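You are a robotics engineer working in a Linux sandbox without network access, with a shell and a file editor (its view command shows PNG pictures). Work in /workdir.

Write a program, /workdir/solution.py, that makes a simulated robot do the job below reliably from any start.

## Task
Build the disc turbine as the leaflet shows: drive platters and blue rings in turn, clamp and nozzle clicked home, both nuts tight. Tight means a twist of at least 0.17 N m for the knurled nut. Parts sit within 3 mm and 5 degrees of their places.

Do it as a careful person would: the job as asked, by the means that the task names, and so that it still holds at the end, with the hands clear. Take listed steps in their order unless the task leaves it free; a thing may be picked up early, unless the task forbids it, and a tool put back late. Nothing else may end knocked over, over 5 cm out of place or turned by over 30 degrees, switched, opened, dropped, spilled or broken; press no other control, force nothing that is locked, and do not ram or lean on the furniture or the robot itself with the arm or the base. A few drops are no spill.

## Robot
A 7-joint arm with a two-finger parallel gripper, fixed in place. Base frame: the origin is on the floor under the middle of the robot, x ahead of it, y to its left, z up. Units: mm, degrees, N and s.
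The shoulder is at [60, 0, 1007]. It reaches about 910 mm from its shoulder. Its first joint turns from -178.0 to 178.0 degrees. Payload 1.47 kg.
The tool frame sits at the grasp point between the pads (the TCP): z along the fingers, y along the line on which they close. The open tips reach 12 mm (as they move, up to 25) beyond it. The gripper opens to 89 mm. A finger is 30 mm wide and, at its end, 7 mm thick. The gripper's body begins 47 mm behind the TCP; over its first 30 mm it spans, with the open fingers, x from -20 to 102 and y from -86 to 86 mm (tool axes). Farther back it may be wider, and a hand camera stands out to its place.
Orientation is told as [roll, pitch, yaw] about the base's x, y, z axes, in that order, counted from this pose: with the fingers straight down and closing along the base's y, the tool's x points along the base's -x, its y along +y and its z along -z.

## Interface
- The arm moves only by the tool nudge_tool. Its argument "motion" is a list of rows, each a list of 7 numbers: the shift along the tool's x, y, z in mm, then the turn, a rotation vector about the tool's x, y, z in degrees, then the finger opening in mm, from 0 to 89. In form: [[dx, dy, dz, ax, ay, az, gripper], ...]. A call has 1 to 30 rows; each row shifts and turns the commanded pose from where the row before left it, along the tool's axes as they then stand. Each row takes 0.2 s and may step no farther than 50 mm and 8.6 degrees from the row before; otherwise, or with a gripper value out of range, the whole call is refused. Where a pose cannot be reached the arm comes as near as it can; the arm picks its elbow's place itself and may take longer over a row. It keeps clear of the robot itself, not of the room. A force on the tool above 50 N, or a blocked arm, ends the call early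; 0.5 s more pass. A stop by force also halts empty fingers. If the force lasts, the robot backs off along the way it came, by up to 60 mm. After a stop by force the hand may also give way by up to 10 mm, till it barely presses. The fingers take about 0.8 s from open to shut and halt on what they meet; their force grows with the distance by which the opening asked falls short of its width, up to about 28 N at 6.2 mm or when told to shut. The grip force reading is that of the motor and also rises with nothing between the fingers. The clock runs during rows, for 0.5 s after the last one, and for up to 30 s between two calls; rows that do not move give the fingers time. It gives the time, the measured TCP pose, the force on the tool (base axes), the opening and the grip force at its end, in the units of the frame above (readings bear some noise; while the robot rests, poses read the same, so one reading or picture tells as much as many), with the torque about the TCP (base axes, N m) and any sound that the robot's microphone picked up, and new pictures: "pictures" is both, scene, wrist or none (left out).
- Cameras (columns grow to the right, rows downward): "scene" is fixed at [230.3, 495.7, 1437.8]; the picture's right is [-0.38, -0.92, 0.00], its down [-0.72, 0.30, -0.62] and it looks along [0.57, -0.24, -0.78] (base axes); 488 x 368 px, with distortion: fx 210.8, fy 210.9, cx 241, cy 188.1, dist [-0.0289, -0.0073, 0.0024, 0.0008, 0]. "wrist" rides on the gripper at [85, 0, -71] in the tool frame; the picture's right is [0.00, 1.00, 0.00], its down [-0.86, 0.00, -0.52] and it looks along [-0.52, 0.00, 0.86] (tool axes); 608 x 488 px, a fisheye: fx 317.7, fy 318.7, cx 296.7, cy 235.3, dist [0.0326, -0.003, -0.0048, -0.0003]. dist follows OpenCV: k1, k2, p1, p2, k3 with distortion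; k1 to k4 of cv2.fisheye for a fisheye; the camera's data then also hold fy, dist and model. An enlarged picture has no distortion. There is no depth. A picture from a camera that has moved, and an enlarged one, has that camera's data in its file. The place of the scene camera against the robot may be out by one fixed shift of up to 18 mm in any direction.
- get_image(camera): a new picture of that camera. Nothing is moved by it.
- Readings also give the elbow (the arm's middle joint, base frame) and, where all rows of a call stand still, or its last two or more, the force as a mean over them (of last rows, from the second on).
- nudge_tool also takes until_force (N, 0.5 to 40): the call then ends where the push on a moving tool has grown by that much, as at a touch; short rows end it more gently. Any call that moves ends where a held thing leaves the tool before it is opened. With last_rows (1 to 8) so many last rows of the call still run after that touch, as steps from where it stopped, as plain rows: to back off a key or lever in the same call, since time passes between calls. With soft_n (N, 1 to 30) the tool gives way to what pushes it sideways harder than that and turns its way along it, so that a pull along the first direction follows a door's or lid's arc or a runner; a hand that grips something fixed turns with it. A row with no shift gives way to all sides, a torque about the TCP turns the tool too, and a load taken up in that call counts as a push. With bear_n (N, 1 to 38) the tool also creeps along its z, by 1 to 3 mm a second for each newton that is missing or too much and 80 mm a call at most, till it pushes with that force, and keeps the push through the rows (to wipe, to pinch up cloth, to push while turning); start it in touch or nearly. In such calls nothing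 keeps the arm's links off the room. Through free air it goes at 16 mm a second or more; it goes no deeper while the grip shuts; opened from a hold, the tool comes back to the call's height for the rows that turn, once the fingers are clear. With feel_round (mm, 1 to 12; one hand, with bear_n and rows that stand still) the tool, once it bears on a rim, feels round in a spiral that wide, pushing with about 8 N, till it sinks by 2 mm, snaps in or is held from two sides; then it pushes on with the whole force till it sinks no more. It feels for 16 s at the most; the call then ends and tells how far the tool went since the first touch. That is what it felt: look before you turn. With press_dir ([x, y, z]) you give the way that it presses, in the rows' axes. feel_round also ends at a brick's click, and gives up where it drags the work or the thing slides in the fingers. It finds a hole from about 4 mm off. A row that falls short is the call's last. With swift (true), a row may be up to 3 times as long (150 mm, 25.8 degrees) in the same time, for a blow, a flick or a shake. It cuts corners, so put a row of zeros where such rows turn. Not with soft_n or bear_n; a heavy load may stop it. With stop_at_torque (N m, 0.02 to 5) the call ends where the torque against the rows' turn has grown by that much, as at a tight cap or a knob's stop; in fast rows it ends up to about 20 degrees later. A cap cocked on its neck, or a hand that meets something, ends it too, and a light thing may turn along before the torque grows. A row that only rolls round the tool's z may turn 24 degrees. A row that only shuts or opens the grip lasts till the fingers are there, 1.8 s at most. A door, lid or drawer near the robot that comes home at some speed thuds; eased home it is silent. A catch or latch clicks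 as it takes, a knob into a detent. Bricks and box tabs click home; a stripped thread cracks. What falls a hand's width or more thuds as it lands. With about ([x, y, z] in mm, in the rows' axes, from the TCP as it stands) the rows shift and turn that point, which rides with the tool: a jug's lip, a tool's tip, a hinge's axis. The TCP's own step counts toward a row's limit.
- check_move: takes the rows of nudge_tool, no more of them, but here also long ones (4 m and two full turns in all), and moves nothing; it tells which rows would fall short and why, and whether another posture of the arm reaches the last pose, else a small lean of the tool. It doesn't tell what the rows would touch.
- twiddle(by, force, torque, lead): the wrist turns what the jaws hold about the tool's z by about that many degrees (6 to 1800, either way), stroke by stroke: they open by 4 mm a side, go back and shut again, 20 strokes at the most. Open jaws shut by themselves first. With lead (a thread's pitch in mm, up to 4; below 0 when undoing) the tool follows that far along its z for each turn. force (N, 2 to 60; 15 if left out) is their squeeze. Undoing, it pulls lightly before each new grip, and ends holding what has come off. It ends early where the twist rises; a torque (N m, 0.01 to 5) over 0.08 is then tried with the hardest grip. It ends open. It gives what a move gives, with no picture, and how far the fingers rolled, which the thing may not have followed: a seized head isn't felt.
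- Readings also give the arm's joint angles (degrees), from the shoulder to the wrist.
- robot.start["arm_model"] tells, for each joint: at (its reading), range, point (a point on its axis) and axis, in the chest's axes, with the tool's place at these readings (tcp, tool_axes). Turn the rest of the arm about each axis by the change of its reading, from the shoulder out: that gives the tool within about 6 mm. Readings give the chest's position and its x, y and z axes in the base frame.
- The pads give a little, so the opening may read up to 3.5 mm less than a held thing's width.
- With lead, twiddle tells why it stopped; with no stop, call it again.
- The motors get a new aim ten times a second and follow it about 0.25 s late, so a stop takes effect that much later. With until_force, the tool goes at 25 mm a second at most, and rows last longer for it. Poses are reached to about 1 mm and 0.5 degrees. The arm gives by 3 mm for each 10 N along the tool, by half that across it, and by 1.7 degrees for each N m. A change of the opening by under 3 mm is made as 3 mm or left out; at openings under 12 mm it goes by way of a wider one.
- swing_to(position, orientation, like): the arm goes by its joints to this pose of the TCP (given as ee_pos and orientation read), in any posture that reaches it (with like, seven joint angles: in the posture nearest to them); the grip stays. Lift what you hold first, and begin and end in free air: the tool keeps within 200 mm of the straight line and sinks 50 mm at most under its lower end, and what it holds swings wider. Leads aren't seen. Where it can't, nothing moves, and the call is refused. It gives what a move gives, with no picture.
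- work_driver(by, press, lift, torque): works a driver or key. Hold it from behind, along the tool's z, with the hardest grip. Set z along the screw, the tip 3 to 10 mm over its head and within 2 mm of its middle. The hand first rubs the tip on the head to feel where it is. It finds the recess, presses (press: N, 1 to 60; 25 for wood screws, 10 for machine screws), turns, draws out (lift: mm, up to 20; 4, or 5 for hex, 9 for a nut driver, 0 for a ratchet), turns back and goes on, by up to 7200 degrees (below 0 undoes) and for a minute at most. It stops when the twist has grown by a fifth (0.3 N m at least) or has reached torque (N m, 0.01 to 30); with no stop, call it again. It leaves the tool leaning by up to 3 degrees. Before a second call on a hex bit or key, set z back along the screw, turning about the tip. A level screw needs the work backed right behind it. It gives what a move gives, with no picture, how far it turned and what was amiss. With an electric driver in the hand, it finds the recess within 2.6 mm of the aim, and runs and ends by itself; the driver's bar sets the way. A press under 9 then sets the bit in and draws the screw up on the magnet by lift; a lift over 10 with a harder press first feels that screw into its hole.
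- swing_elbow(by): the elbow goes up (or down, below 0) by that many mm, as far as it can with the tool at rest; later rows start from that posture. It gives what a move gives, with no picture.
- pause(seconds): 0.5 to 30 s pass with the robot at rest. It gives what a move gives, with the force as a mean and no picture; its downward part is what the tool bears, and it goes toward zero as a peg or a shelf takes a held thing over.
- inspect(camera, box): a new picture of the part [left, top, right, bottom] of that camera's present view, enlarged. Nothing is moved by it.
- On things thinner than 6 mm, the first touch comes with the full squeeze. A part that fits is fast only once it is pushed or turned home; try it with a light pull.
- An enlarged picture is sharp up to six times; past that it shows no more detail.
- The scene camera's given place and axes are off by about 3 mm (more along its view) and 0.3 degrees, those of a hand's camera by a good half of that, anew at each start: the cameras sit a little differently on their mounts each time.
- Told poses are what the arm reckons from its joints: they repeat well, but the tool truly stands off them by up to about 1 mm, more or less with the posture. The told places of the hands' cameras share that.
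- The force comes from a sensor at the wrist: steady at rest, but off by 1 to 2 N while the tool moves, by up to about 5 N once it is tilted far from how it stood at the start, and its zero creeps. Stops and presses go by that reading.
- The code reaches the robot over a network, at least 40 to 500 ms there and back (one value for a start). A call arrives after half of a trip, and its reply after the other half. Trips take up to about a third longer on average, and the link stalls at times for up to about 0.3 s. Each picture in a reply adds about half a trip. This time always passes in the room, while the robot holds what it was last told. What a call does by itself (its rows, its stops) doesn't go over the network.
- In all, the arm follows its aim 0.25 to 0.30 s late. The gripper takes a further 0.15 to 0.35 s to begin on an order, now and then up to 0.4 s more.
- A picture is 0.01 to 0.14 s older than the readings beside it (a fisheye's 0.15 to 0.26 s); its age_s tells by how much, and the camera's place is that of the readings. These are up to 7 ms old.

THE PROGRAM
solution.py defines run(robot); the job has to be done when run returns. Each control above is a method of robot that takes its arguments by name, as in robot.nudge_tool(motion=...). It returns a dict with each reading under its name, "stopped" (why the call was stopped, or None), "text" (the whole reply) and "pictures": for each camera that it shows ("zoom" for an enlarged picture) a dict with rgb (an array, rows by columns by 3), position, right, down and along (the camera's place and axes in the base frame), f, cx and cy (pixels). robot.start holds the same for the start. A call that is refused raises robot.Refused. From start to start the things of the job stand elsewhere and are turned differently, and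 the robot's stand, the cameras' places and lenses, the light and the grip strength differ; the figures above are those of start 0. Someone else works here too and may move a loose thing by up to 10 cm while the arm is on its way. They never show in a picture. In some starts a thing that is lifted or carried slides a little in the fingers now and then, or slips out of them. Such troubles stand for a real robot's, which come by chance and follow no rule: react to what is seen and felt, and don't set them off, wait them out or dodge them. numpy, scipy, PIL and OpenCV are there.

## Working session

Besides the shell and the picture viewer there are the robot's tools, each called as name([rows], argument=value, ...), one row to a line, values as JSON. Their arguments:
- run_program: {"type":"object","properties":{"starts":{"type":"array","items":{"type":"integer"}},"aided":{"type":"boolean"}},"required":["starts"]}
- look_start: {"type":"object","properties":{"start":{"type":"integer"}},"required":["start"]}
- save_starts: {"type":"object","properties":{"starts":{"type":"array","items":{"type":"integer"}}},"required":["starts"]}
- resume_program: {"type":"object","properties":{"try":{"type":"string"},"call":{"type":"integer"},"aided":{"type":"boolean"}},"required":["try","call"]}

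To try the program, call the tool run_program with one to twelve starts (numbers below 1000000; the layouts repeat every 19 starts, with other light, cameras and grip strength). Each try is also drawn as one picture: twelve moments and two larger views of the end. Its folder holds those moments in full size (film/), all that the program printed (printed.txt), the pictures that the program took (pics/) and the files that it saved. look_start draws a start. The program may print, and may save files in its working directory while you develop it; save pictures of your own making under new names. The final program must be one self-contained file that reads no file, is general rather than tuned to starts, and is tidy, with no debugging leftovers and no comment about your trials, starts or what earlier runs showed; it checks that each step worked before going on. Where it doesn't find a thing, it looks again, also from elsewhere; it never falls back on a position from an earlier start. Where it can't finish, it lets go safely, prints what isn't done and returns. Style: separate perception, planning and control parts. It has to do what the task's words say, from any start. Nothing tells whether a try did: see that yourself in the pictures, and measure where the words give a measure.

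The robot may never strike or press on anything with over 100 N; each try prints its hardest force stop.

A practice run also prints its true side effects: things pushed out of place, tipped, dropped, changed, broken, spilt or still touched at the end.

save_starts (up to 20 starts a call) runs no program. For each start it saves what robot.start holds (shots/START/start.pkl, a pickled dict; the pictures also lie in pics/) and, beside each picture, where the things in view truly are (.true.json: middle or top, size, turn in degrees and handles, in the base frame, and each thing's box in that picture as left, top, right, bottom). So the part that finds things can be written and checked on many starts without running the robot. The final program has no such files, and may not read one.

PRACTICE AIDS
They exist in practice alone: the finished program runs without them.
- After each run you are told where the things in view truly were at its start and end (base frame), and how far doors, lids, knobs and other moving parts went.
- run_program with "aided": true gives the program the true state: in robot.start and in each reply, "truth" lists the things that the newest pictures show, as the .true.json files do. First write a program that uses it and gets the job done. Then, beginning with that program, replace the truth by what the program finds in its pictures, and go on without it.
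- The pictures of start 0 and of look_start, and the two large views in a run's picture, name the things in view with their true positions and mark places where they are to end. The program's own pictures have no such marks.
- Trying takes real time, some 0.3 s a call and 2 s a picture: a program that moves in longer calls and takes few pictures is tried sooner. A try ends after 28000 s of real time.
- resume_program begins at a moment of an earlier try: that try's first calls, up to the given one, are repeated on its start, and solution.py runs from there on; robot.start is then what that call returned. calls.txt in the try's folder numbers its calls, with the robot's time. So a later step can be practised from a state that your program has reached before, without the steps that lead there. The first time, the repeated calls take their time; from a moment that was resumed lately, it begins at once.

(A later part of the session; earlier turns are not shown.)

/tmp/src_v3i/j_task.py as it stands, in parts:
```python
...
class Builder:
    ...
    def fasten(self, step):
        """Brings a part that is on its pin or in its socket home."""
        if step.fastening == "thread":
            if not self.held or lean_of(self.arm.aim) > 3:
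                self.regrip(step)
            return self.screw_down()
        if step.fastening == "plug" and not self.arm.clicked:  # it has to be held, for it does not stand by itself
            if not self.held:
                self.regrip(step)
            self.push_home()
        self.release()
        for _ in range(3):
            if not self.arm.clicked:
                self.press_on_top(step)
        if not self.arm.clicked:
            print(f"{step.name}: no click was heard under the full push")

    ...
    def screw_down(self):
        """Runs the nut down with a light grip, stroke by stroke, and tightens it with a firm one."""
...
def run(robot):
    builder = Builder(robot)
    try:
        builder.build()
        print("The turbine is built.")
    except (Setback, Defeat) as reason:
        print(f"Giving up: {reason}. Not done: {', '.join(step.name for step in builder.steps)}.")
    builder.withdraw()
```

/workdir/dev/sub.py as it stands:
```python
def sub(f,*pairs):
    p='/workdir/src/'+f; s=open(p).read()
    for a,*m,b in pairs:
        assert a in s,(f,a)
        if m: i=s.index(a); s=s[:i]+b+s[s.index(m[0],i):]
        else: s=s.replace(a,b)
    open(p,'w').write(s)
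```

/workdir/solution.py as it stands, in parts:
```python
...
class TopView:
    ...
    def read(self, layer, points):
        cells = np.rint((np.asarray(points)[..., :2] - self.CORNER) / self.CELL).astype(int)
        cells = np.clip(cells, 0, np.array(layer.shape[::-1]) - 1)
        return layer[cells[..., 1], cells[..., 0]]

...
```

```bash
cd /workdir && python3 - <<'EOF'
import ast,re
s=open('solution.py').read(); t=ast.parse(s)
names=[n.name for n in ast.walk(t) if isinstance(n,(ast.FunctionDef,ast.ClassDef))]
names+=[x.id for n in t.body if isinstance(n,ast.Assign) for tg in n.targets for x in ast.walk(tg) if isinstance(x,ast.Name)]
names+=[a.asname or a.name for n in t.body if isinstance(n,(ast.Import,ast.ImportFrom)) for a in n.names]
print([n for n in set(names) if len(re.findall(r'\b'+n+r'\b',s))<2])
EOF
grep -n "#" solution.py | cut -c1-170
```

```text
[]
17:# ======================================================================================
18:# Geometry
19:# ======================================================================================
125:# ======================================================================================
126:# Shapes of the parts
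127:# ======================================================================================
129:SKIN = 0.2  # solids are shrunk by this much so that they do not hide their own edges
290:BENCH_HEIGHT = 740.0  # nominal; measured by touch before any part is picked up
311:    colour: str               # of the round face by which it is spotted
312:    face: tuple               # middle of that face
314:    width: float = 0.0        # between the fingers
315:    waist: float = 0.0        # height over its underside at which it is gripped
316:    tips: float = 0.0         # height down to which the finger tips may reach
317:    period: float = 0.0       # turn after which it looks the same; 0 if it is round
318:    grip_yaws: tuple = ()     # turns of the hand against the part; any if there are none
319:    ground: str = "bench"     # colour round its face
320:    rest: float = 0.0         # height over the bench at which it waits
321:    likeness: float = 0.45    # score from which an enlarged picture is taken to show it
322:    steady: float = 45.0      # tilt from which it still drops back onto its underside
323:    flanks: tuple = ()        # headings in its own frame that may point down when a large part lies on its side
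354:TOPPLED_CASING = replace(CASING, width=CASING_TOP, waist=CASING_TOP / 2, likeness=0.24)  # gripped by its end faces
427:# ======================================================================================
428:# Perception
429:# ======================================================================================
597:# How far a fit may shift along x, y, z and turn about them.
719:        for _, place, axes in sorted(leads, key=lambda lead: -lead[0]):  # the best of all, then the best elsewhere
798:    CORNER, SIZE = np.array([-240.0, -960.0]), (1280, 1920)  # covers the reach of the arm
857:        if kind.ground == "bench":  # wider patches, such as the floor beyond the bench's edge, do not count
911:LEAST_LEAD, SURE_LEAD = 0.17, 0.3  # scores in whole pictures: worth a closer look, and beyond doubt
1075:# ======================================================================================
1076:# Planning
1077:# ======================================================================================
1079:TRAVEL_HEIGHT = BENCH_HEIGHT + 140  # of the TCP; any held part then passes over the studs
1081:AWKWARD = 45.0  # cost from which a pose of the hand is too close to something, or to a limit of the arm
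1091:    entry: float            # height of the part's underside at which it meets its pin or socket
1093:    landing: float = 0.0    # how far short of its seat it rests until it is fastened
1122:        self.loose, self.fitted = [], []  # fitted parts are told in the frame of the turbine's base
1123:        self.homes = np.zeros((0, 3))     # where the parts stood at first
1124:        self.holders = []                 # points on the boards that hold the platters and the rings
1274:    tool: np.ndarray   # where the hand takes the part
1275:    opening: float     # with which it gets there
1276:    hazard: float      # the part of the cost that is for getting at the part and holding it
1287:    PAD = grid_of(around(14, 1), 0, np.arange(0.5, 20, 0.25))[:, :3]  # across a finger, and back from its tip
1291:        self.failed = []   # poses in which the hand has tried in vain to take the present part
1292:        self.blocked = []  # poses on the way to which it met something when it put a part down
1339:        allowed &= self.PAD[:, 2] >= min(0.4 * (thing.waist[2] - lowest), 2.5)  # or the tips ride up over it
1402:            if kind is CASING:  # its inlet has to stay within easy reach
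1484:# ======================================================================================
1485:# Control
1486:# ======================================================================================
1619:ARCS = ((490, 90), (530, 270), (380, 60), (420, 300))  # from which to look over the bench: radius and hand's side
1620:FARTHEST = 840.0  # from the shoulder; the hand cannot take what lies beyond
1749:TIGHT_TWISTS = np.linspace(0.28, 0.2, 12)  # N m; each time the fingers slip on the nut, the next one is tried
1763:        self.held = None        # the part between the fingers, told in the tool frame
1764:        self.on_seat = False    # whether the present part is on its pin or in its socket
1765:        self.last_place = None  # where it was last known to be
1808:    # ---- taking a part ----
1827:        may_lean = abs(slant - nearest_lean(slant)) < 5 and step.fastening != "plug"  # a push would turn it in the pads
1859:        if thing.kind is NOZZLE:  # its flats show only from near by
1889:        self.arm.grip(PLATTER.width - 9 if thing.kind is PLATTER else 0)  # shut fingers would reach under a platter
1901:            if lean_of(self.arm.aim) > 40:  # rising at once, the fingers could hook under it
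1919:        lift = max(self.held.points[:, 2].max() - 55, 0)  # a part that hangs far below the fingers is carried higher
1930:    # ---- fitting it ----
1947:            if step.fastening == "plug" and short < step.depth:  # under a push the socket's mouth guides it in
1966:        if step.fastening == "plug" and not self.arm.clicked:  # it has to be held, for it does not stand by itself
2058:        if step.kind is CASING:  # being clear, it is measured less well: its gap is part play, part error
```

```bash
cd /workdir && python3 - <<'EOF'
exec(open('dev/sub.py').read())
sub('j_task.py',
('''    except (Setback, Defeat) as reason:
''','''    except Exception as reason:  # whatever ends the job, the hand has to let go safely
'''))
sub('i_scout.py',
('''ARCS = (''','''# ======================================================================================
# The job: looking about, and the steps of the leaflet
# ======================================================================================

ARCS = ('''))
EOF
dev/mk.sh final && python3 dev/smoke.py 016_start47 1 | tail -3; md5sum solution.py; cp solution.py /tmp/solution_final_a.py; tail -12 runs/027_start312/calls.txt | cut -c1-220
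```

```text
2074 solution.py
The turbine is built.
01d847452b1bbdf3a2736af7b1a01723  solution.py
328 819.9 s nudge_tool
329 829.9 s nudge_tool
330 833.2 s nudge_tool
331 838.5 s nudge_tool
332 843.5 s nudge_tool
333 846.0 s nudge_tool
334 850.0 s nudge_tool
335 855.0 s nudge_tool
336 856.4 s nudge_tool
337 858.4 s nudge_tool
338 858.6 s inspect
339 860.7 s nudge_tool
```

```bash
cd /workdir && python3 - <<'EOF'
exec(open('dev/sub.py').read())
sub('j_task.py',
('''            return self.screw_down()
''','''            self.screw_down()
            print(f"{step.name}: tight, at a twist of {self.arm.twist:.2f} N m")
            return
'''))
EOF
dev/mk.sh final && python3 dev/smoke.py 016_start47 1 | tail -3; md5sum solution.py; cp solution.py /tmp/solution_final_a.py
```

```text
2076 solution.py
nut 1: tight, at a twist of 0.00 N m
nut 2: tight, at a twist of 0.00 N m
The turbine is built.
14b83470f5ac84a0e3d436b18b3e41a7  solution.py
```

run_program(starts=[321,322,323,324,325,326,327,328,329,330])

```text
start 321: the program ran to its end; ended at 801 s after 336 calls; force stops 0; side effects: none; picture: runs/031_start321/film.png
truly, at the start (base frame, mm): turbine base middle [527.0, 218.0, 779.0], turned -47.0 degrees; rotor hub middle [453.0, 86.0, 759.0], turned -125.0 degrees; drive platter middle [333.0, 359.0, 762.0], turned -44.0 degrees; spacer ring middle [534.0, 13.0, 760.0], turned -45.0 degrees; drive platter middle [429.0, 327.0, 762.0], turned -44.0 degrees; spacer ring middle [575.0, 54.0, 760.0], turned -45.0 degrees; drive platter middle [393.0, 422.0, 762.0], turned -44.0 degrees; spacer ring middle [616.0, 95.0, 760.0], turned -45.0 degrees; drive platter middle [489.0, 389.0, 762.0], turned -44.0 degrees; drive platter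 middle [452.0, 484.0, 762.0], turned -44.0 degrees; turbine casing middle [655.0, -79.0, 762.0], turned -129.0 degrees; turbine cover middle [765.0, 83.0, 751.0], turned 142.0 degrees; platter clamp middle [712.0, 16.0, 745.0], turned 37.0 degrees; air nozzle middle [708.0, 222.0, 756.0], turned 108.0 degrees; knurled nut middle [643.0, 260.0, 750.0], turned -55.0 degrees; knurled nut middle [603.0, 355.0, 750.0], turned -34.0 degrees
truly, at the end (base frame, mm): turbine base middle [527.0, 217.0, 779.0], turned -47.0 degrees; drive platter middle [527.0, 217.0, 764.0], turned -40.0 degrees; drive platter middle [527.0, 217.0, 769.0], turned -39.0 degrees; drive platter middle [527.0, 217.0, 775.0], turned -41.0 degrees; drive platter middle [527.0, 216.0, 780.0], turned -61.0 degrees; drive platter middle [527.0, 216.0, 786.0], turned -70.0 degrees; turbine casing middle [533.0, 224.0, 777.0], turned 133.0 degrees; turbine cover middle [527.0, 217.0, 811.0], turned 133.0 degrees; platter clamp middle [527.0, 217.0, 793.0], turned 69.0 degrees; air nozzle middle [563.0, 252.0, 808.0], turned 133.0 degrees; knurled nut middle [562.0, 179.0, 816.0], turned -107.0 degrees; knurled nut middle [491.0, 255.0, 816.0], turned -69.0 degrees; platter holder middle [426.0, 390.0, 753.0], turned -44.0 degrees; ring holder middle [612.0, 91.0, 751.0], turned -45.0 degrees; leaflet middle [774.0, 410.0, 873.0], turned -42.0 degrees
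nut 1: tight, at a twist of -0.06 N m
nut 2: tight, at a twist of -0.03 N m
The turbine is built.

start 322: the program ran to its end; ended at 811 s after 332 calls; force stops 0; side effects: none; picture: runs/031_start322/film.png
truly, at the start (base frame, mm): turbine base middle [486.0, 401.0, 779.0], turned -52.0 degrees; rotor hub middle [490.0, 139.0, 759.0], turned -42.0 degrees; drive platter middle [237.0, 492.0, 762.0], turned -46.0 degrees; spacer ring middle [551.0, 231.0, 760.0], turned -39.0 degrees; drive platter middle [331.0, 455.0, 762.0], turned -46.0 degrees; spacer ring middle [587.0, 276.0, 760.0], turned -39.0 degrees; drive platter middle [299.0, 552.0, 762.0], turned -46.0 degrees; spacer ring middle [624.0, 321.0, 760.0], turned -39.0 degrees; drive platter middle [393.0, 515.0, 762.0], turned -46.0 degrees; spacer ring middle [660.0, 366.0, 760.0], turned -39.0 degrees; drive platter middle [361.0, 611.0, 762.0], turned -46.0 degrees; turbine casing middle [625.0, 124.0, 762.0], turned -60.0 degrees; turbine cover middle [761.0, 285.0, 751.0], turned -139.0 degrees; platter clamp middle [402.0, 188.0, 745.0], turned -154.0 degrees; air nozzle middle [444.0, 298.0, 756.0], turned 28.0 degrees; knurled nut middle [400.0, 286.0, 750.0], turned -66.0 degrees
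truly, at the end (base frame, mm): turbine base middle [486.0, 401.0, 779.0], turned -52.0 degrees; drive platter middle [486.0, 401.0, 764.0], turned -151.0 degrees; drive platter middle [486.0, 401.0, 769.0], turned -48.0 degrees; drive platter middle [486.0, 402.0, 775.0], turned -98.0 degrees; drive platter middle [486.0, 401.0, 780.0], turned -58.0 degrees; drive platter middle [486.0, 401.0, 786.0], turned -67.0 degrees; turbine casing middle [478.0, 395.0, 777.0], turned -52.0 degrees; turbine cover middle [485.0, 402.0, 811.0], turned -52.0 degrees; platter clamp middle [486.0, 401.0, 793.0], turned -135.0 degrees; air nozzle middle [445.0, 369.0, 807.0], turned 68.0 degrees; knurled nut middle [518.0, 361.0, 816.0], turned -92.0 degrees; knurled nut middle [453.0, 442.0, 816.0], turned -156.0 degrees; platter holder middle [330.0, 518.0, 753.0], turned -46.0 degrees; ring holder middle [620.0, 316.0, 751.0], turned -39.0 degrees; leaflet middle [780.0, 563.0, 873.0], turned -51.0 degrees
nut 1: tight, at a twist of -0.11 N m
nut 2: tight, at a twist of -0.09 N m
The turbine is built.

start 323: the program ran to its end; ended at 962 s after 362 calls; force stops 0; side effects: none; picture: runs/031_start323/film.png
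truly, at the start (base frame, mm): turbine base middle [422.0, 277.0, 779.0], turned 137.0 degrees; rotor hub middle [302.0, 236.0, 759.0], turned 17.0 degrees; drive platter middle [211.0, 396.0, 762.0], turned -42.0 degrees; spacer ring middle [472.0, 88.0, 760.0], turned -43.0 degrees; drive platter middle [308.0, 366.0, 762.0], turned -42.0 degrees; spacer ring middle [511.0, 131.0, 760.0], turned -43.0 degrees; drive platter middle [269.0, 459.0, 762.0], turned -42.0 degrees; spacer ring middle [550.0, 173.0, 760.0], turned -43.0 degrees; drive platter middle [366.0, 429.0, 762.0], turned -42.0 degrees; spacer ring middle [590.0, 216.0, 760.0], turned -43.0 degrees; drive platter middle [327.0, 523.0, 762.0], turned -42.0 degrees; turbine casing middle [564.0, 10.0, 762.0], turned 130.0 degrees; turbine cover middle [693.0, 190.0, 751.0], turned -138.0 degrees; platter clamp middle [160.0, 325.0, 745.0], turned 163.0 degrees; air nozzle middle [613.0, 315.0, 756.0], turned 18.0 degrees; knurled nut middle [415.0, 157.0, 750.0], turned 125.0 degrees
truly, at the end (base frame, mm): turbine base middle [421.0, 277.0, 779.0], turned 137.0 degrees; drive platter middle [422.0, 277.0, 764.0], turned -137.0 degrees; drive platter middle [422.0, 277.0, 769.0], turned -36.0 degrees; drive platter middle [422.0, 277.0, 775.0], turned -46.0 degrees; drive platter middle [421.0, 276.0, 780.0], turned -66.0 degrees; drive platter middle [421.0, 276.0, 786.0], turned -65.0 degrees; turbine casing middle [427.0, 283.0, 777.0], turned 137.0 degrees; turbine cover middle [422.0, 277.0, 811.0], turned -43.0 degrees; platter clamp middle [421.0, 277.0, 793.0], turned 130.0 degrees; air nozzle middle [455.0, 314.0, 807.0], turned 77.0 degrees; knurled nut middle [459.0, 242.0, 816.0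], turned 124.0 degrees; knurled nut middle [383.0, 313.0, 816.0], turned -78.0 degrees; platter holder middle [303.0, 428.0, 753.0], turned -42.0 degrees; ring holder middle [546.0, 169.0, 751.0], turned -43.0 degrees; leaflet middle [670.0, 505.0, 873.0], turned -41.0 degrees; red rag middle [80.0, 590.0, 761.0], its own corners [[-7.0, 615.0, 744.0], [34.0, 539.0, 741.0], [163.0, 600.0, 741.0], [10.0, 626.0, 741.0]], 23% lying open
nut 1: tight, at a twist of -0.02 N m
nut 2: tight, at a twist of -0.06 N m
The turbine is built.

start 324: the program ran to its end; ended at 1040 s after 366 calls; force stops 0; side effects: none; picture: runs/031_start324/film.png
truly, at the start (base frame, mm): turbine base middle [586.0, 367.0, 779.0], turned 49.0 degrees; rotor hub middle [234.0, 397.0, 759.0], turned -80.0 degrees; drive platter middle [291.0, 490.0, 762.0], turned -45.0 degrees; spacer ring middle [518.0, 137.0, 760.0], turned -43.0 degrees; drive platter middle [386.0, 455.0, 762.0], turned -45.0 degrees; spacer ring middle [558.0, 180.0, 760.0], turned -43.0 degrees; drive platter middle [351.0, 551.0, 762.0], turned -45.0 degrees; spacer ring middle [598.0, 222.0, 760.0], turned -43.0 degrees; drive platter middle [447.0, 516.0, 762.0], turned -45.0 degrees; spacer ring middle [638.0, 264.0, 760.0], turned -43.0 degrees; drive platter middle [412.0, 612.0, 762.0], turned -45.0 degrees; turbine casing middle [635.0, 63.0, 762.0], turned -149.0 degrees; turbine cover middle [794.0, 195.0, 751.0], turned 38.0 degrees; platter clamp middle [412.0, 244.0, 745.0], turned 79.0 degrees; air nozzle middle [459.0, 292.0, 756.0], turned -71.0 degrees; knurled nut middle [508.0, 235.0, 750.0], turned 133.0 degrees
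truly, at the end (base frame, mm): turbine base middle [586.0, 367.0, 779.0], turned 49.0 degrees; drive platter middle [586.0, 367.0, 764.0], turned -48.0 degrees; drive platter middle [586.0, 366.0, 769.0], turned -48.0 degrees; drive platter middle [586.0, 366.0, 775.0], turned -66.0 degrees; drive platter middle [586.0, 367.0, 780.0], turned -76.0 degrees; drive platter middle [586.0, 366.0, 786.0], turned -66.0 degrees; turbine casing middle [579.0, 374.0, 777.0], turned -132.0 degrees; turbine cover middle [586.0, 368.0, 811.0], turned 49.0 degrees; platter clamp middle [586.0, 367.0, 793.0], turned 77.0 degrees; air nozzle middle [548.0, 401.0, 807.0], turned -72.0 degrees; knurled nut middle [551.0, 328.0, 816.0], turned 97.0 degrees; knurled nut middle [620.0, 406.0, 816.0], turned 111.0 degrees; leaflet middle [690.0, 632.0, 873.0], turned -38.0 degrees; ring holder middle [594.0, 217.0, 751.0], turned -43.0 degrees; platter holder middle [384.0, 518.0, 753.0], turned -45.0 degrees; pack cover middle [797.0, 76.0, 744.0], turned 45.0 degrees
casing: it is no longer where it was seen
nut 1: tight, at a twist of -0.07 N m
nut 2: tight, at a twist of -0.03 N m
The turbine is built.

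start 325: the program ran to its end; ended at 727 s after 324 calls; force stops 0; side effects: none; picture: runs/031_start325/film.png
truly, at the start (base frame, mm): turbine base middle [465.0, 284.0, 779.0], turned -53.0 degrees; rotor hub middle [234.0, 310.0, 759.0], turned -70.0 degrees; drive platter middle [278.0, 440.0, 762.0], turned -44.0 degrees; spacer ring middle [499.0, 119.0, 760.0], turned -45.0 degrees; drive platter middle [374.0, 407.0, 762.0], turned -44.0 degrees; spacer ring middle [540.0, 161.0, 760.0], turned -45.0 degrees; drive platter middle [338.0, 502.0, 762.0], turned -44.0 degrees; spacer ring middle [581.0, 202.0, 760.0], turned -45.0 degrees; drive platter middle [434.0, 469.0, 762.0], turned -44.0 degrees; spacer ring middle [622.0, 243.0, 760.0], turned -45.0 degrees; drive platter middle [398.0, 564.0, 762.0], turned -44.0 degrees; turbine casing middle [606.0, 40.0, 762.0], turned 144.0 degrees; turbine cover middle [740.0, 227.0, 751.0], turned 53.0 degrees; platter clamp middle [424.0, 168.0, 745.0], turned 143.0 degrees; air nozzle middle [340.0, 283.0, 756.0], turned -135.0 degrees; knurled nut middle [557.0, 405.0, 750.0], turned -108.0 degrees
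truly, at the end (base frame, mm): turbine base middle [465.0, 284.0, 779.0], turned -53.0 degrees; drive platter middle [465.0, 285.0, 764.0], turned -59.0 degrees; drive platter middle [465.0, 285.0, 769.0], turned -48.0 degrees; drive platter middle [465.0, 284.0, 775.0], turned -48.0 degrees; drive platter middle [465.0, 285.0, 780.0], turned -56.0 degrees; drive platter middle [465.0, 285.0, 786.0], turned -68.0 degrees; turbine casing middle [473.0, 290.0, 777.0], turned 127.0 degrees; turbine cover middle [465.0, 284.0, 811.0], turned 127.0 degrees; platter clamp middle [465.0, 284.0, 793.0], turned 150.0 degrees; air nozzle middle [505.0, 315.0, 807.0], turned -113.0 degrees; knurled nut middle [496.0, 242.0, 816.0], turned -147.0 degrees; knurled nut middle [434.0, 326.0, 816.0], turned -128.0 degrees; platter holder middle [371.0, 470.0, 753.0], turned -44.0 degrees; ring holder middle [576.0, 197.0, 751.0], turned -45.0 degrees; leaflet middle [706.0, 543.0, 873.0], turned -41.0 degrees
nut 1: tight, at a twist of -0.04 N m
nut 2: tight, at a twist of 0.00 N m
The turbine is built.

start 326: the program ran to its end; ended at 980 s after 356 calls; force stops 0; side effects: none; picture: runs/031_start326/film.png
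truly, at the start (base frame, mm): turbine base middle [500.0, 368.0, 779.0], turned -45.0 degrees; rotor hub middle [132.0, 406.0, 759.0], turned -44.0 degrees; drive platter middle [194.0, 454.0, 762.0], turned -45.0 degrees; spacer ring middle [468.0, 136.0, 760.0], turned -43.0 degrees; drive platter middle [289.0, 420.0, 762.0], turned -45.0 degrees; spacer ring middle [507.0, 179.0, 760.0], turned -43.0 degrees; drive platter middle [255.0, 515.0, 762.0], turned -45.0 degrees; spacer ring middle [547.0, 221.0, 760.0], turned -43.0 degrees; drive platter middle [350.0, 481.0, 762.0], turned -45.0 degrees; spacer ring middle [587.0, 264.0, 760.0], turned -43.0 degrees; drive platter middle [315.0, 576.0, 762.0], turned -45.0 degrees; turbine casing middle [588.0, 85.0, 762.0], turned -122.0 degrees; turbine cover middle [715.0, 185.0, 751.0], turned 32.0 degrees; platter clamp middle [338.0, 305.0, 745.0], turned -27.0 degrees; air nozzle middle [678.0, 316.0, 756.0], turned 104.0 degrees; knurled nut middle [507.0, 529.0, 750.0], turned -112.0 degrees
truly, at the end (base frame, mm): turbine base middle [499.0, 368.0, 779.0], turned -45.0 degrees; drive platter middle [499.0, 368.0, 764.0], turned -150.0 degrees; drive platter middle [499.0, 368.0, 769.0], turned -41.0 degrees; drive platter middle [499.0, 368.0, 775.0], turned -111.0 degrees; drive platter middle [499.0, 368.0, 780.0], turned -71.0 degrees; drive platter middle [499.0, 368.0, 786.0], turned -70.0 degrees; turbine casing middle [492.0, 361.0, 777.0], turned -45.0 degrees; turbine cover middle [499.0, 368.0, 811.0], turned 135.0 degrees; platter clamp middle [499.0, 368.0, 793.0], turned -32.0 degrees; air nozzle middle [463.0, 332.0, 807.0], turned 75.0 degrees; knurled nut middle [462.0, 404.0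, 816.0], turned -169.0 degrees; knurled nut middle [536.0, 331.0, 816.0], turned 175.0 degrees; platter holder middle [287.0, 483.0, 753.0], turned -45.0 degrees; ring holder middle [543.0, 217.0, 751.0], turned -43.0 degrees; leaflet middle [679.0, 575.0, 873.0], turned -44.0 degrees
nut 1: tight, at a twist of -0.01 N m
nut 2: tight, at a twist of -0.04 N m
The turbine is built.

start 327: the program ran to its end; ended at 1078 s after 374 calls; force stops 0; side effects: none; picture: runs/031_start327/film.png
truly, at the start (base frame, mm): turbine base middle [524.0, 336.0, 779.0], turned -55.0 degrees; rotor hub middle [383.0, 229.0, 759.0], turned 50.0 degrees; drive platter middle [229.0, 416.0, 762.0], turned -47.0 degrees; spacer ring middle [522.0, 126.0, 760.0], turned -42.0 degrees; drive platter middle [323.0, 378.0, 762.0], turned -47.0 degrees; spacer ring middle [561.0, 169.0, 760.0], turned -42.0 degrees; drive platter middle [292.0, 475.0, 762.0], turned -47.0 degrees; spacer ring middle [600.0, 212.0, 760.0], turned -42.0 degrees; drive platter middle [386.0, 437.0, 762.0], turned -47.0 degrees; spacer ring middle [639.0, 255.0, 760.0], turned -42.0 degrees; drive platter middle [354.0, 534.0, 762.0], turned -47.0 degrees; turbine casing middle [590.0, 48.0, 762.0], turned -122.0 degrees; turbine cover middle [700.0, 140.0, 751.0], turned -53.0 degrees; platter clamp middle [454.0, 572.0, 745.0], turned -104.0 degrees; air nozzle middle [480.0, 190.0, 756.0], turned 159.0 degrees; knurled nut middle [444.0, 245.0, 750.0], turned -19.0 degrees
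truly, at the end (base frame, mm): turbine base middle [524.0, 335.0, 779.0], turned -55.0 degrees; drive platter middle [524.0, 336.0, 764.0], turned -141.0 degrees; drive platter middle [524.0, 336.0, 769.0], turned -63.0 degrees; drive platter middle [524.0, 336.0, 775.0], turned -72.0 degrees; drive platter middle [524.0, 336.0, 780.0], turned -56.0 degrees; drive platter middle [524.0, 336.0, 786.0], turned -72.0 degrees; turbine casing middle [517.0, 330.0, 777.0], turned -55.0 degrees; turbine cover middle [525.0, 335.0, 811.0], turned -55.0 degrees; platter clamp middle [524.0, 336.0, 793.0], turned -129.0 degrees; air nozzle middle [483.0, 306.0, 807.0], turned -175.0 degrees; knurled nut middle [494.0, 378.0, 816.0], turned -23.0 degrees; knurled nut middle [554.0, 293.0, 816.0], turned -54.0 degrees; platter holder middle [323.0, 441.0, 753.0], turned -47.0 degrees; ring holder middle [596.0, 208.0, 751.0], turned -42.0 degrees; leaflet middle [769.0, 511.0, 873.0], turned -40.0 degrees
ring 1: it is not on its seat
casing: stopped in row 10: the held thing left the tool; the commanded pose is now the measured one
nut 1: tight, at a twist of 0.00 N m
nut 2: tight, at a twist of -0.02 N m
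The turbine is built.

start 328: the program ran to its end; ended at 856 s after 344 calls; force stops 0; side effects: none; picture: runs/031_start328/film.png
truly, at the start (base frame, mm): turbine base middle [467.0, 249.0, 779.0], turned -45.0 degrees; rotor hub middle [413.0, 137.0, 759.0], turned 133.0 degrees; drive platter middle [216.0, 338.0, 762.0], turned -47.0 degrees; spacer ring middle [499.0, 49.0, 760.0], turned -45.0 degrees; drive platter middle [310.0, 300.0, 762.0], turned -47.0 degrees; spacer ring middle [540.0, 90.0, 760.0], turned -45.0 degrees; drive platter middle [279.0, 397.0, 762.0], turned -47.0 degrees; spacer ring middle [581.0, 131.0, 760.0], turned -45.0 degrees; drive platter middle [373.0, 358.0, 762.0], turned -47.0 degrees; spacer ring middle [622.0, 172.0, 760.0], turned -45.0 degrees; drive platter middle [342.0, 455.0, 762.0], turned -47.0 degrees; turbine casing middle [607.0, 27.0, 762.0], turned 47.0 degrees; turbine cover middle [802.0, 177.0, 751.0], turned 77.0 degrees; platter clamp middle [555.0, -75.0, 745.0], turned -45.0 degrees; air nozzle middle [564.0, 368.0, 756.0], turned 81.0 degrees; knurled nut middle [407.0, 565.0, 750.0], turned -46.0 degrees
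truly, at the end (base frame, mm): turbine base middle [467.0, 249.0, 779.0], turned -45.0 degrees; drive platter middle [468.0, 249.0, 764.0], turned -154.0 degrees; drive platter middle [468.0, 249.0, 769.0], turned -44.0 degrees; drive platter middle [467.0, 249.0, 775.0], turned -44.0 degrees; drive platter middle [467.0, 249.0, 780.0], turned -42.0 degrees; drive platter middle [468.0, 249.0, 786.0], turned -73.0 degrees; turbine casing middle [474.0, 256.0, 777.0], turned 135.0 degrees; turbine cover middle [467.0, 250.0, 811.0], turned 135.0 degrees; air nozzle middle [503.0, 285.0, 807.0], turned 75.0 degrees; knurled nut middle [430.0, 286.0, 816.0], turned -92.0 degrees; knurled nut middle [504.0, 213.0, 816.0], turned 56.0 degrees; platter holder middle [310.0, 363.0, 753.0], turned -47.0 degrees; ring holder middle [576.0, 127.0, 751.0], turned -45.0 degrees; leaflet middle [684.0, 514.0, 873.0], turned -51.0 degrees
nut 1: tight, at a twist of -0.03 N m
nut 2: tight, at a twist of -0.01 N m
The turbine is built.

start 329: the program ran to its end; ended at 740 s after 328 calls; force stops 0; side effects: none; picture: runs/031_start329/film.png
truly, at the start (base frame, mm): turbine base middle [408.0, 395.0, 779.0], turned -50.0 degrees; rotor hub middle [358.0, 297.0, 759.0], turned 142.0 degrees; drive platter middle [132.0, 477.0, 762.0], turned -45.0 degrees; spacer ring middle [361.0, 121.0, 760.0], turned -47.0 degrees; drive platter middle [227.0, 442.0, 762.0], turned -45.0 degrees; spacer ring middle [403.0, 161.0, 760.0], turned -47.0 degrees; drive platter middle [193.0, 537.0, 762.0], turned -45.0 degrees; spacer ring middle [445.0, 201.0, 760.0], turned -47.0 degrees; drive platter middle [288.0, 502.0, 762.0], turned -45.0 degrees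; spacer ring middle [487.0, 241.0, 760.0], turned -47.0 degrees; drive platter middle [254.0, 598.0, 762.0], turned -45.0 degrees; turbine casing middle [500.0, 109.0, 762.0], turned -138.0 degrees; turbine cover middle [659.0, 244.0, 751.0], turned -19.0 degrees; platter clamp middle [484.0, 460.0, 745.0], turned 19.0 degrees; air nozzle middle [431.0, 544.0, 756.0], turned 8.0 degrees; knurled nut middle [419.0, 692.0, 750.0], turned -76.0 degrees
truly, at the end (base frame, mm): turbine base middle [408.0, 394.0, 779.0], turned -50.0 degrees; drive platter middle [408.0, 395.0, 769.0], turned -96.0 degrees; drive platter middle [408.0, 395.0, 764.0], turned -66.0 degrees; drive platter middle [407.0, 395.0, 780.0], turned -76.0 degrees; drive platter middle [407.0, 394.0, 775.0], turned -46.0 degrees; drive platter middle [408.0, 395.0, 786.0], turned -75.0 degrees; turbine casing middle [400.0, 388.0, 777.0], turned -50.0 degrees; turbine cover middle [408.0, 394.0, 811.0], turned -50.0 degrees; platter clamp middle [407.0, 395.0, 793.0], turned 19.0 degrees; air nozzle middle [368.0, 361.0, 807.0], turned -50.0 degrees; knurled nut middle [374.0, 434.0, 816.0], turned -130.0 degrees; knurled nut middle [441.0, 355.0, 816.0], turned 131.0 degrees; platter holder middle [225.0, 505.0, 753.0], turned -45.0 degrees; leaflet middle [631.0, 547.0, 873.0], turned -44.0 degrees; ring holder middle [441.0, 197.0, 751.0], turned -47.0 degrees
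nut 1: tight, at a twist of -0.02 N m
nut 2: tight, at a twist of -0.09 N m
The turbine is built.

start 330: the program ran to its end; ended at 890 s after 337 calls; force stops 0; side effects: none; picture: runs/031_start330/film.png
truly, at the start (base frame, mm): turbine base middle [465.0, 347.0, 779.0], turned -26.0 degrees; rotor hub middle [350.0, 591.0, 759.0], turned 170.0 degrees; drive platter middle [164.0, 392.0, 762.0], turned -41.0 degrees; spacer ring middle [428.0, 119.0, 760.0], turned -45.0 degrees; drive platter middle [261.0, 364.0, 762.0], turned -41.0 degrees; spacer ring middle [469.0, 161.0, 760.0], turned -45.0 degrees; drive platter middle [220.0, 457.0, 762.0], turned -41.0 degrees; spacer ring middle [510.0, 202.0, 760.0], turned -45.0 degrees; drive platter middle [318.0, 428.0, 762.0], turned -41.0 degrees; spacer ring middle [551.0, 243.0, 760.0], turned -45.0 degrees; drive platter middle [277.0, 521.0, 762.0], turned -41.0 degrees; turbine casing middle [513.0, 25.0, 762.0], turned -52.0 degrees; turbine cover middle [631.0, 141.0, 751.0], turned 136.0 degrees; platter clamp middle [386.0, 204.0, 745.0], turned -165.0 degrees; air nozzle middle [586.0, 81.0, 756.0], turned 122.0 degrees; knurled nut middle [273.0, 260.0, 750.0], turned 53.0 degrees
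truly, at the end (base frame, mm): turbine base middle [465.0, 347.0, 779.0], turned -26.0 degrees; drive platter middle [464.0, 347.0, 764.0], turned -156.0 degrees; drive platter middle [465.0, 347.0, 769.0], turned -57.0 degrees; drive platter middle [465.0, 347.0, 775.0], turned -77.0 degrees; drive platter middle [464.0, 347.0, 780.0], turned -63.0 degrees; drive platter middle [464.0, 346.0, 786.0], turned -73.0 degrees; turbine casing middle [460.0, 338.0, 777.0], turned -26.0 degrees; turbine cover middle [465.0, 347.0, 811.0], turned 154.0 degrees; platter clamp middle [464.0, 347.0, 793.0], turned -151.0 degrees; air nozzle middle [442.0, 301.0, 807.0], turned 153.0 degrees; knurled nut middle [511.0, 324.0, 816.0], turned 14.0 degrees; knurled nut middle [418.0, 370.0, 816.0], turned 33.0 degrees; platter holder middle [255.0, 426.0, 753.0], turned -41.0 degrees; ring holder middle [506.0, 197.0, 751.0], turned -45.0 degrees; leaflet middle [626.0, 531.0, 873.0], turned -44.0 degrees
hub: stopped in row 9: the held thing left the tool; the commanded pose is now the measured one
nut 1: tight, at a twist of -0.05 N m
nut 2: tight, at a twist of -0.01 N m
The turbine is built.
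```

```bash
cd /workdir; for s in 312 313 316; do echo == $s; grep -E "stop_at_torque" runs/027_start$s/printed.txt | sed -E 's/ p=\[[^]]*\]//; s/ J=\[[^]]*\]//; s/ F=\[[^]]*\]//' | cut -c1-330; done; ls runs/031_start328 runs/031_start328/pics | tail -30
```

```text
== 312
#279 r19 nudge_tool {'motion': 12, 'stop_at_torque': 0.08} t=639.2 o=[0.0, -0.1, 9.0] T=[-0.08, -0.01, -0.04] w=22.8 g=5.3 
#281 r20 nudge_tool {'motion': 12, 'stop_at_torque': 0.08} t=648.5 o=[0.1, 0.0, 9.2] T=[-0.09, -0.03, -0.02] w=22.8 g=5.5 
#283 r17 nudge_tool {'motion': 12, 'stop_at_torque': 0.08} t=657.3 o=[0.1, 0.0, 9.2] T=[-0.08, 0.0, -0.04] w=22.8 g=6.1 
#285 r23 nudge_tool {'motion': 12, 'stop_at_torque': 0.08} t=666.2 o=[0.2, 0.2, 8.8] T=[-0.07, 0.02, 0.0] w=22.8 g=5.1 
#287 r18 nudge_tool {'motion': 12, 'stop_at_torque': 0.09} t=674.5 o=[0.2, 0.6, 8.9] T=[-0.06, 0.08, 0.01] w=22.8 g=6.0 
#289 r20 nudge_tool {'motion': 12, 'stop_at_torque': 0.09} t=683.1 o=[0.2, 0.5, 8.7] T=[-0.05, 0.09, 0.01] w=22.8 g=5.3 
#291 r19 nudge_tool {'motion': 12, 'stop_at_torque': 0.07} t=691.1 o=[0.3, 0.4, 9.0] T=[-0.06, 0.03, 0.01] w=22.8 g=5.6 
#293 r17 nudge_tool {'motion': 12, 'stop_at_torque': 0.08} t=699.3 o=[0.4, 0.0, 8.9] T=[-0.09, -0.01, -0.04] w=23.1 g=7.0 
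#295 r13 nudge_tool {'motion': 12, 'stop_at_torque': 0.07} t=706.5 o=[-0.2, 0.2, -151.7] T=[-0.09, -0.02, -0.04] w=23.1 g=7.2 stopped in row 5: the torque grew by the amount asked; the commanded pose is now the measured one
#297 r45 nudge_tool {'motion': 30, 'stop_at_torque': 0.28} t=717.4 o=[0.1, 0.1, -98.7] T=[-0.06, -0.07, -0.04] w=22.8 g=27.7 stopped in row 16: the torque grew by the amount asked; the commanded pose is now the measured one
#313 r23 nudge_tool {'motion': 12, 'stop_at_torque': 0.1} t=752.5 o=[0.0, 0.1, 30.8] T=[-0.1, -0.04, -0.02] w=22.4 g=6.5 
#315 r23 nudge_tool {'motion': 12, 'stop_at_torque': 0.07} t=761.1 o=[0.0, 0.0, 30.7] T=[-0.08, 0.08, 0.01] w=22.8 g=5.7 
#317 r22 nudge_tool {'motion': 12, 'stop_at_torque': 0.08} t=769.6 o=[0.2, -0.2, 30.9] T=[-0.06, 0.04, 0.01] w=22.4 g=5.3 
#319 r30 nudge_tool {'motion': 12, 'stop_at_torque': 0.07} t=779.3 o=[0.4, 0.2, 31.0] T=[-0.04, 0.05, 0.01] w=22.8 g=5.6 
#321 r24 nudge_tool {'motion': 12, 'stop_at_torque': 0.07} t=788.4 o=[0.2, -0.1, 31.0] T=[-0.05, 0.01, 0.01] w=22.8 g=6.2 
#323 r25 nudge_tool {'motion': 12, 'stop_at_torque': 0.07} t=797.1 o=[0.2, 0.0, 31.1] T=[-0.06, 0.07, 0.02] w=22.8 g=4.9 
#325 r26 nudge_tool {'motion': 12, 'stop_at_torque': 0.08} t=805.8 o=[0.1, 0.2, 31.0] T=[-0.02, 0.12, 0.02] w=22.4 g=5.5 
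#327 r26 nudge_tool {'motion': 12, 'stop_at_torque': 0.07} t=814.9 o=[0.4, -0.2, 48.7] T=[-0.04, -0.01, -0.04] w=22.8 g=5.9 stopped in row 12: the torque grew by the amount asked; the commanded pose is now the measured one
#329 r59 nudge_tool {'motion': 30, 'stop_at_torque': 0.28} t=829.9 o=[0.1, 0.0, -106.3] T=[-0.07, -0.08, 0.27] w=22.8 g=28.1 
#331 r28 nudge_tool {'motion': 12, 'stop_at_torque': 0.07} t=838.5 o=[-0.2, 0.1, 31.4] T=[-0.05, -0.01, 0.02] w=23.1 g=7.6 
#333 r13 nudge_tool {'motion': 12, 'stop_at_torque': 0.07} t=846.0 o=[-0.1, 0.1, -168.5] T=[-0.04, -0.12, -0.01] w=23.1 g=7.3 stopped in row 7: the torque grew by the amount asked; the commanded pose is now the measured one
#335 r27 nudge_tool {'motion': 30, 'stop_at_torque': 0.27} t=855.0 o=[0.0, 0.0, -78.2] T=[-0.05, -0.09, -0.02] w=22.8 g=28.0 stopped in row 16: the torque grew by the amount asked; the commanded pose is now the measured one
== 313
#276 r18 nudge_tool {'motion': 12, 'stop_at_torque': 0.07} t=575.0 o=[-0.1, -0.3, 87.0] T=[-0.01, -0.06, 0.02] w=23.2 g=8.4 
#278 r17 nudge_tool {'motion': 12, 'stop_at_torque': 0.07} t=583.4 o=[0.1, -0.2, 86.8] T=[0.02, -0.03, 0.03] w=22.9 g=4.6 
#280 r16 nudge_tool {'motion': 12, 'stop_at_torque': 0.07} t=591.3 o=[0.1, -0.1, 87.0] T=[0.03, -0.05, 0.03] w=22.9 g=5.0 
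#282 r17 nudge_tool {'motion': 12, 'stop_at_torque': 0.07} t=599.4 o=[0.0, 0.0, 87.2] T=[0.03, -0.03, 0.02] w=22.9 g=5.5 
#284 r21 nudge_tool {'motion': 12, 'stop_at_torque': 0.07} t=607.8 o=[-0.1, -0.2, 87.0] T=[-0.06, -0.04, 0.01] w=22.3 g=5.5 
#286 r20 nudge_tool {'motion': 12, 'stop_at_torque': 0.07} t=615.7 o=[-0.1, 0.0, 87.0] T=[-0.03, -0.01, -0.01] w=22.3 g=5.0 
#288 r23 nudge_tool {'motion': 12, 'stop_at_torque': 0.07} t=623.8 o=[0.0, -0.1, 87.0] T=[-0.01, -0.06, 0.02] w=22.3 g=5.3 
#290 r18 nudge_tool {'motion': 12, 'stop_at_torque': 0.07} t=631.5 o=[-0.1, -0.1, 87.1] T=[-0.02, -0.06, -0.03] w=23.2 g=7.5 
#292 r6 nudge_tool {'motion': 12, 'stop_at_torque': 0.07} t=637.6 o=[0.2, -0.1, -9.3] T=[-0.05, -0.1, -0.07] w=22.9 g=7.2 stopped in row 3: the torque grew by the amount asked; the commanded pose is now the measured one
#294 r52 nudge_tool {'motion': 30, 'stop_at_torque': 0.28} t=649.5 o=[0.0, 0.0, -39.3] T=[0.02, -0.08, -0.07] w=22.9 g=27.8 stopped in row 25: the torque grew by the amount asked; the commanded pose is now the measured one
#313 r22 nudge_tool {'motion': 12, 'stop_at_torque': 0.07} t=685.3 o=[0.0, -0.4, 99.5] T=[-0.08, -0.06, -0.01] w=22.9 g=6.2 
#315 r22 nudge_tool {'motion': 12, 'stop_at_torque': 0.08} t=693.5 o=[0.2, -0.2, 99.6] T=[-0.07, -0.09, -0.01] w=22.9 g=5.6 
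#317 r18 nudge_tool {'motion': 12, 'stop_at_torque': 0.07} t=701.5 o=[0.3, -0.3, 99.6] T=[-0.09, -0.07, 0.0] w=22.9 g=6.0 
#319 r20 nudge_tool {'motion': 12, 'stop_at_torque': 0.07} t=709.4 o=[-0.1, -0.1, 99.5] T=[-0.11, -0.08, -0.01] w=22.9 g=5.3 
#321 r20 nudge_tool {'motion': 12, 'stop_at_torque': 0.07} t=717.4 o=[0.1, -0.3, 99.8] T=[-0.07, -0.1, 0.03] w=22.3 g=6.1 
#323 r21 nudge_tool {'motion': 12, 'stop_at_torque': 0.07} t=725.4 o=[-0.1, -0.5, 99.8] T=[-0.03, -0.05, -0.02] w=22.9 g=5.5 
#325 r20 nudge_tool {'motion': 12, 'stop_at_torque': 0.07} t=733.3 o=[0.0, -0.7, 99.6] T=[0.04, -0.04, 0.03] w=22.9 g=5.2 
#327 r24 nudge_tool {'motion': 12, 'stop_at_torque': 0.08} t=741.7 o=[0.1, -0.5, 99.6] T=[0.0, -0.01, -0.01] w=23.2 g=7.2 
#329 r7 nudge_tool {'motion': 12, 'stop_at_torque': 0.08} t=747.6 o=[0.8, -0.1, 6.1] T=[0.01, -0.08, -0.03] w=23.2 g=5.9 stopped in row 3: the torque grew by the amount asked; the commanded pose is now the measured one
#331 r47 nudge_tool {'motion': 29, 'stop_at_torque': 0.28} t=758.0 o=[0.4, 0.1, -16.7] T=[0.03, -0.05, -0.08] w=22.9 g=28.0 stopped in row 19: the torque grew by the amount asked; the commanded pose is now the measured one
== 316
#270 r17 nudge_tool {'motion': 12, 'stop_at_torque': 0.07} t=641.3 o=[0.5, 0.2, 83.8] T=[-0.17, -0.03, 0.02] w=22.8 g=6.5 
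#272 r21 nudge_tool {'motion': 12, 'stop_at_torque': 0.07} t=650.8 o=[0.2, 0.3, 83.9] T=[-0.19, -0.05, 0.03] w=22.8 g=5.7 
#274 r18 nudge_tool {'motion': 12, 'stop_at_torque': 0.07} t=659.2 o=[0.4, 0.2, 83.7] T=[-0.19, 0.0, 0.04] w=22.8 g=5.7 
#276 r22 nudge_tool {'motion': 12, 'stop_at_torque': 0.07} t=668.6 o=[0.5, 0.4, 84.0] T=[-0.17, -0.02, 0.02] w=22.8 g=5.5 
#278 r30 nudge_tool {'motion': 12, 'stop_at_torque': 0.07} t=678.6 o=[0.3, 0.5, 84.0] T=[-0.19, -0.04, 0.02] w=22.8 g=5.6 
#280 r25 nudge_tool {'motion': 12, 'stop_at_torque': 0.08} t=688.4 o=[0.3, 0.6, 83.9] T=[-0.18, -0.03, 0.01] w=22.8 g=5.6 
#282 r21 nudge_tool {'motion': 12, 'stop_at_torque': 0.08} t=698.0 o=[0.5, 0.3, 83.7] T=[-0.19, -0.05, 0.03] w=22.8 g=6.1 
#284 r27 nudge_tool {'motion': 12, 'stop_at_torque': 0.07} t=707.5 o=[0.1, 0.5, 84.0] T=[-0.08, -0.08, 0.04] w=23.2 g=7.0 
#286 r8 nudge_tool {'motion': 12, 'stop_at_torque': 0.07} t=713.9 o=[-0.3, 0.2, -4.2] T=[-0.16, -0.07, 0.0] w=23.2 g=8.7 stopped in row 2: the torque grew by the amount asked; the commanded pose is now the measured one
#288 r51 nudge_tool {'motion': 30, 'stop_at_torque': 0.28} t=725.7 o=[-0.5, -0.1, -53.7] T=[-0.13, -0.06, 0.23] w=22.8 g=28.0 
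#290 r9 nudge_tool {'motion': 12, 'stop_at_torque': 0.07} t=730.4 o=[0.0, 0.1, -37.1] T=[-0.12, 0.0, -0.02] w=23.2 g=8.4 stopped in row 4: the torque grew by the amount asked; the commanded pose is now the measured one
#292 r27 nudge_tool {'motion': 30, 'stop_at_torque': 0.27} t=738.7 o=[0.1, 0.2, -26.4] T=[-0.08, -0.04, 0.01] w=22.8 g=28.1 stopped in row 17: the torque grew by the amount asked; the commanded pose is now the measured one
#308 r25 nudge_tool {'motion': 12, 'stop_at_torque': 0.07} t=777.7 o=[0.1, -0.1, 98.0] T=[-0.1, -0.1, 0.01] w=22.8 g=7.0 
#310 r17 nudge_tool {'motion': 12, 'stop_at_torque': 0.07} t=786.5 o=[0.1, 0.0, -132.8] T=[-0.14, -0.07, -0.01] w=22.4 g=5.1 stopped in row 8: the torque grew by the amount asked; the commanded pose is now the measured one
#312 r37 nudge_tool {'motion': 30, 'stop_at_torque': 0.28} t=797.5 o=[-0.2, 0.0, -39.8] T=[-0.16, -0.05, 0.03] w=22.8 g=27.8 
#314 r21 nudge_tool {'motion': 12, 'stop_at_torque': 0.07} t=804.5 o=[0.3, 0.0, 97.9] T=[-0.13, -0.01, 0.02] w=22.8 g=6.0 
#316 r29 nudge_tool {'motion': 12, 'stop_at_torque': 0.07} t=814.5 o=[0.1, 0.1, 98.3] T=[-0.15, -0.04, -0.01] w=22.8 g=5.9 
#318 r19 nudge_tool {'motion': 12, 'stop_at_torque': 0.07} t=822.9 o=[-0.1, 0.0, 98.0] T=[-0.08, -0.04, 0.02] w=22.8 g=5.9 
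#320 r28 nudge_tool {'motion': 12, 'stop_at_torque': 0.07} t=832.0 o=[-0.1, 0.2, 98.4] T=[-0.1, -0.03, 0.0] w=22.8 g=5.0 
#322 r34 nudge_tool {'motion': 12, 'stop_at_torque': 0.07} t=842.4 o=[0.1, 0.1, 98.5] T=[-0.12, -0.03, 0.03] w=22.8 g=5.4 
#324 r30 nudge_tool {'motion': 12, 'stop_at_torque': 0.07} t=852.6 o=[-0.1, 0.3, 98.2] T=[-0.1, -0.05, 0.01] w=22.8 g=5.6 
#326 r9 nudge_tool {'motion': 12, 'stop_at_torque': 0.07} t=859.3 o=[0.2, 0.2, -51.9] T=[-0.2, 0.0, -0.03] w=23.2 g=6.8 stopped in row 5: the torque grew by the amount asked; the commanded pose is now the measured one
#328 r50 nudge_tool {'motion': 30, 'stop_at_torque': 0.28} t=872.1 o=[0.0, -0.2, -39.3] T=[-0.13, -0.03, 0.22] w=22.8 g=28.2 
#330 r7 nudge_tool {'motion': 12, 'stop_at_torque': 0.07} t=877.0 o=[-0.4, -0.1, -11.4] T=[-0.15, -0.07, 0.02] w=22.8 g=7.5 stopped in row 2: the torque grew by the amount asked; the commanded pose is now the measured one
#332 r43 nudge_tool {'motion': 30, 'stop_at_torque': 0.27} t=888.8 o=[0.0, 0.2, -39.8] T=[-0.1, -0.06, 0.12] w=22.8 g=27.6 
#334 r22 nudge_tool {'motion': 12, 'stop_at_torque': 0.07} t=896.0 o=[0.4, 0.1, 157.0] T=[-0.11, -0.08, 0.0] w=23.2 g=8.4 stopped in row 11: the torque grew by the amount asked; the commanded pose is now the measured one
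#336 r31 nudge_tool {'motion': 30, 'stop_at_torque': 0.26} t=906.9 o=[0.2, 0.2, -16.7] T=[-0.16, -0.04, 0.03] w=22.8 g=27.9 stopped in row 19: the torque grew by the amount asked; the commanded pose is now the measured one
288_zoom.json
288_zoom.png
291_zoom.json
291_zoom.png
296_zoom.json
296_zoom.png
297_zoom.json
297_zoom.png
302_zoom.json
302_zoom.png
305_zoom.json
305_zoom.png
307_zoom.json
307_zoom.png
312_zoom.json
312_zoom.png
313_zoom.json
313_zoom.png
351_zoom.json
351_zoom.png
353_zoom.json
353_zoom.png
355_zoom.json
355_zoom.png
360_zoom.json
360_zoom.png
361_zoom.json
361_zoom.png
392_zoom.json
392_zoom.png
```

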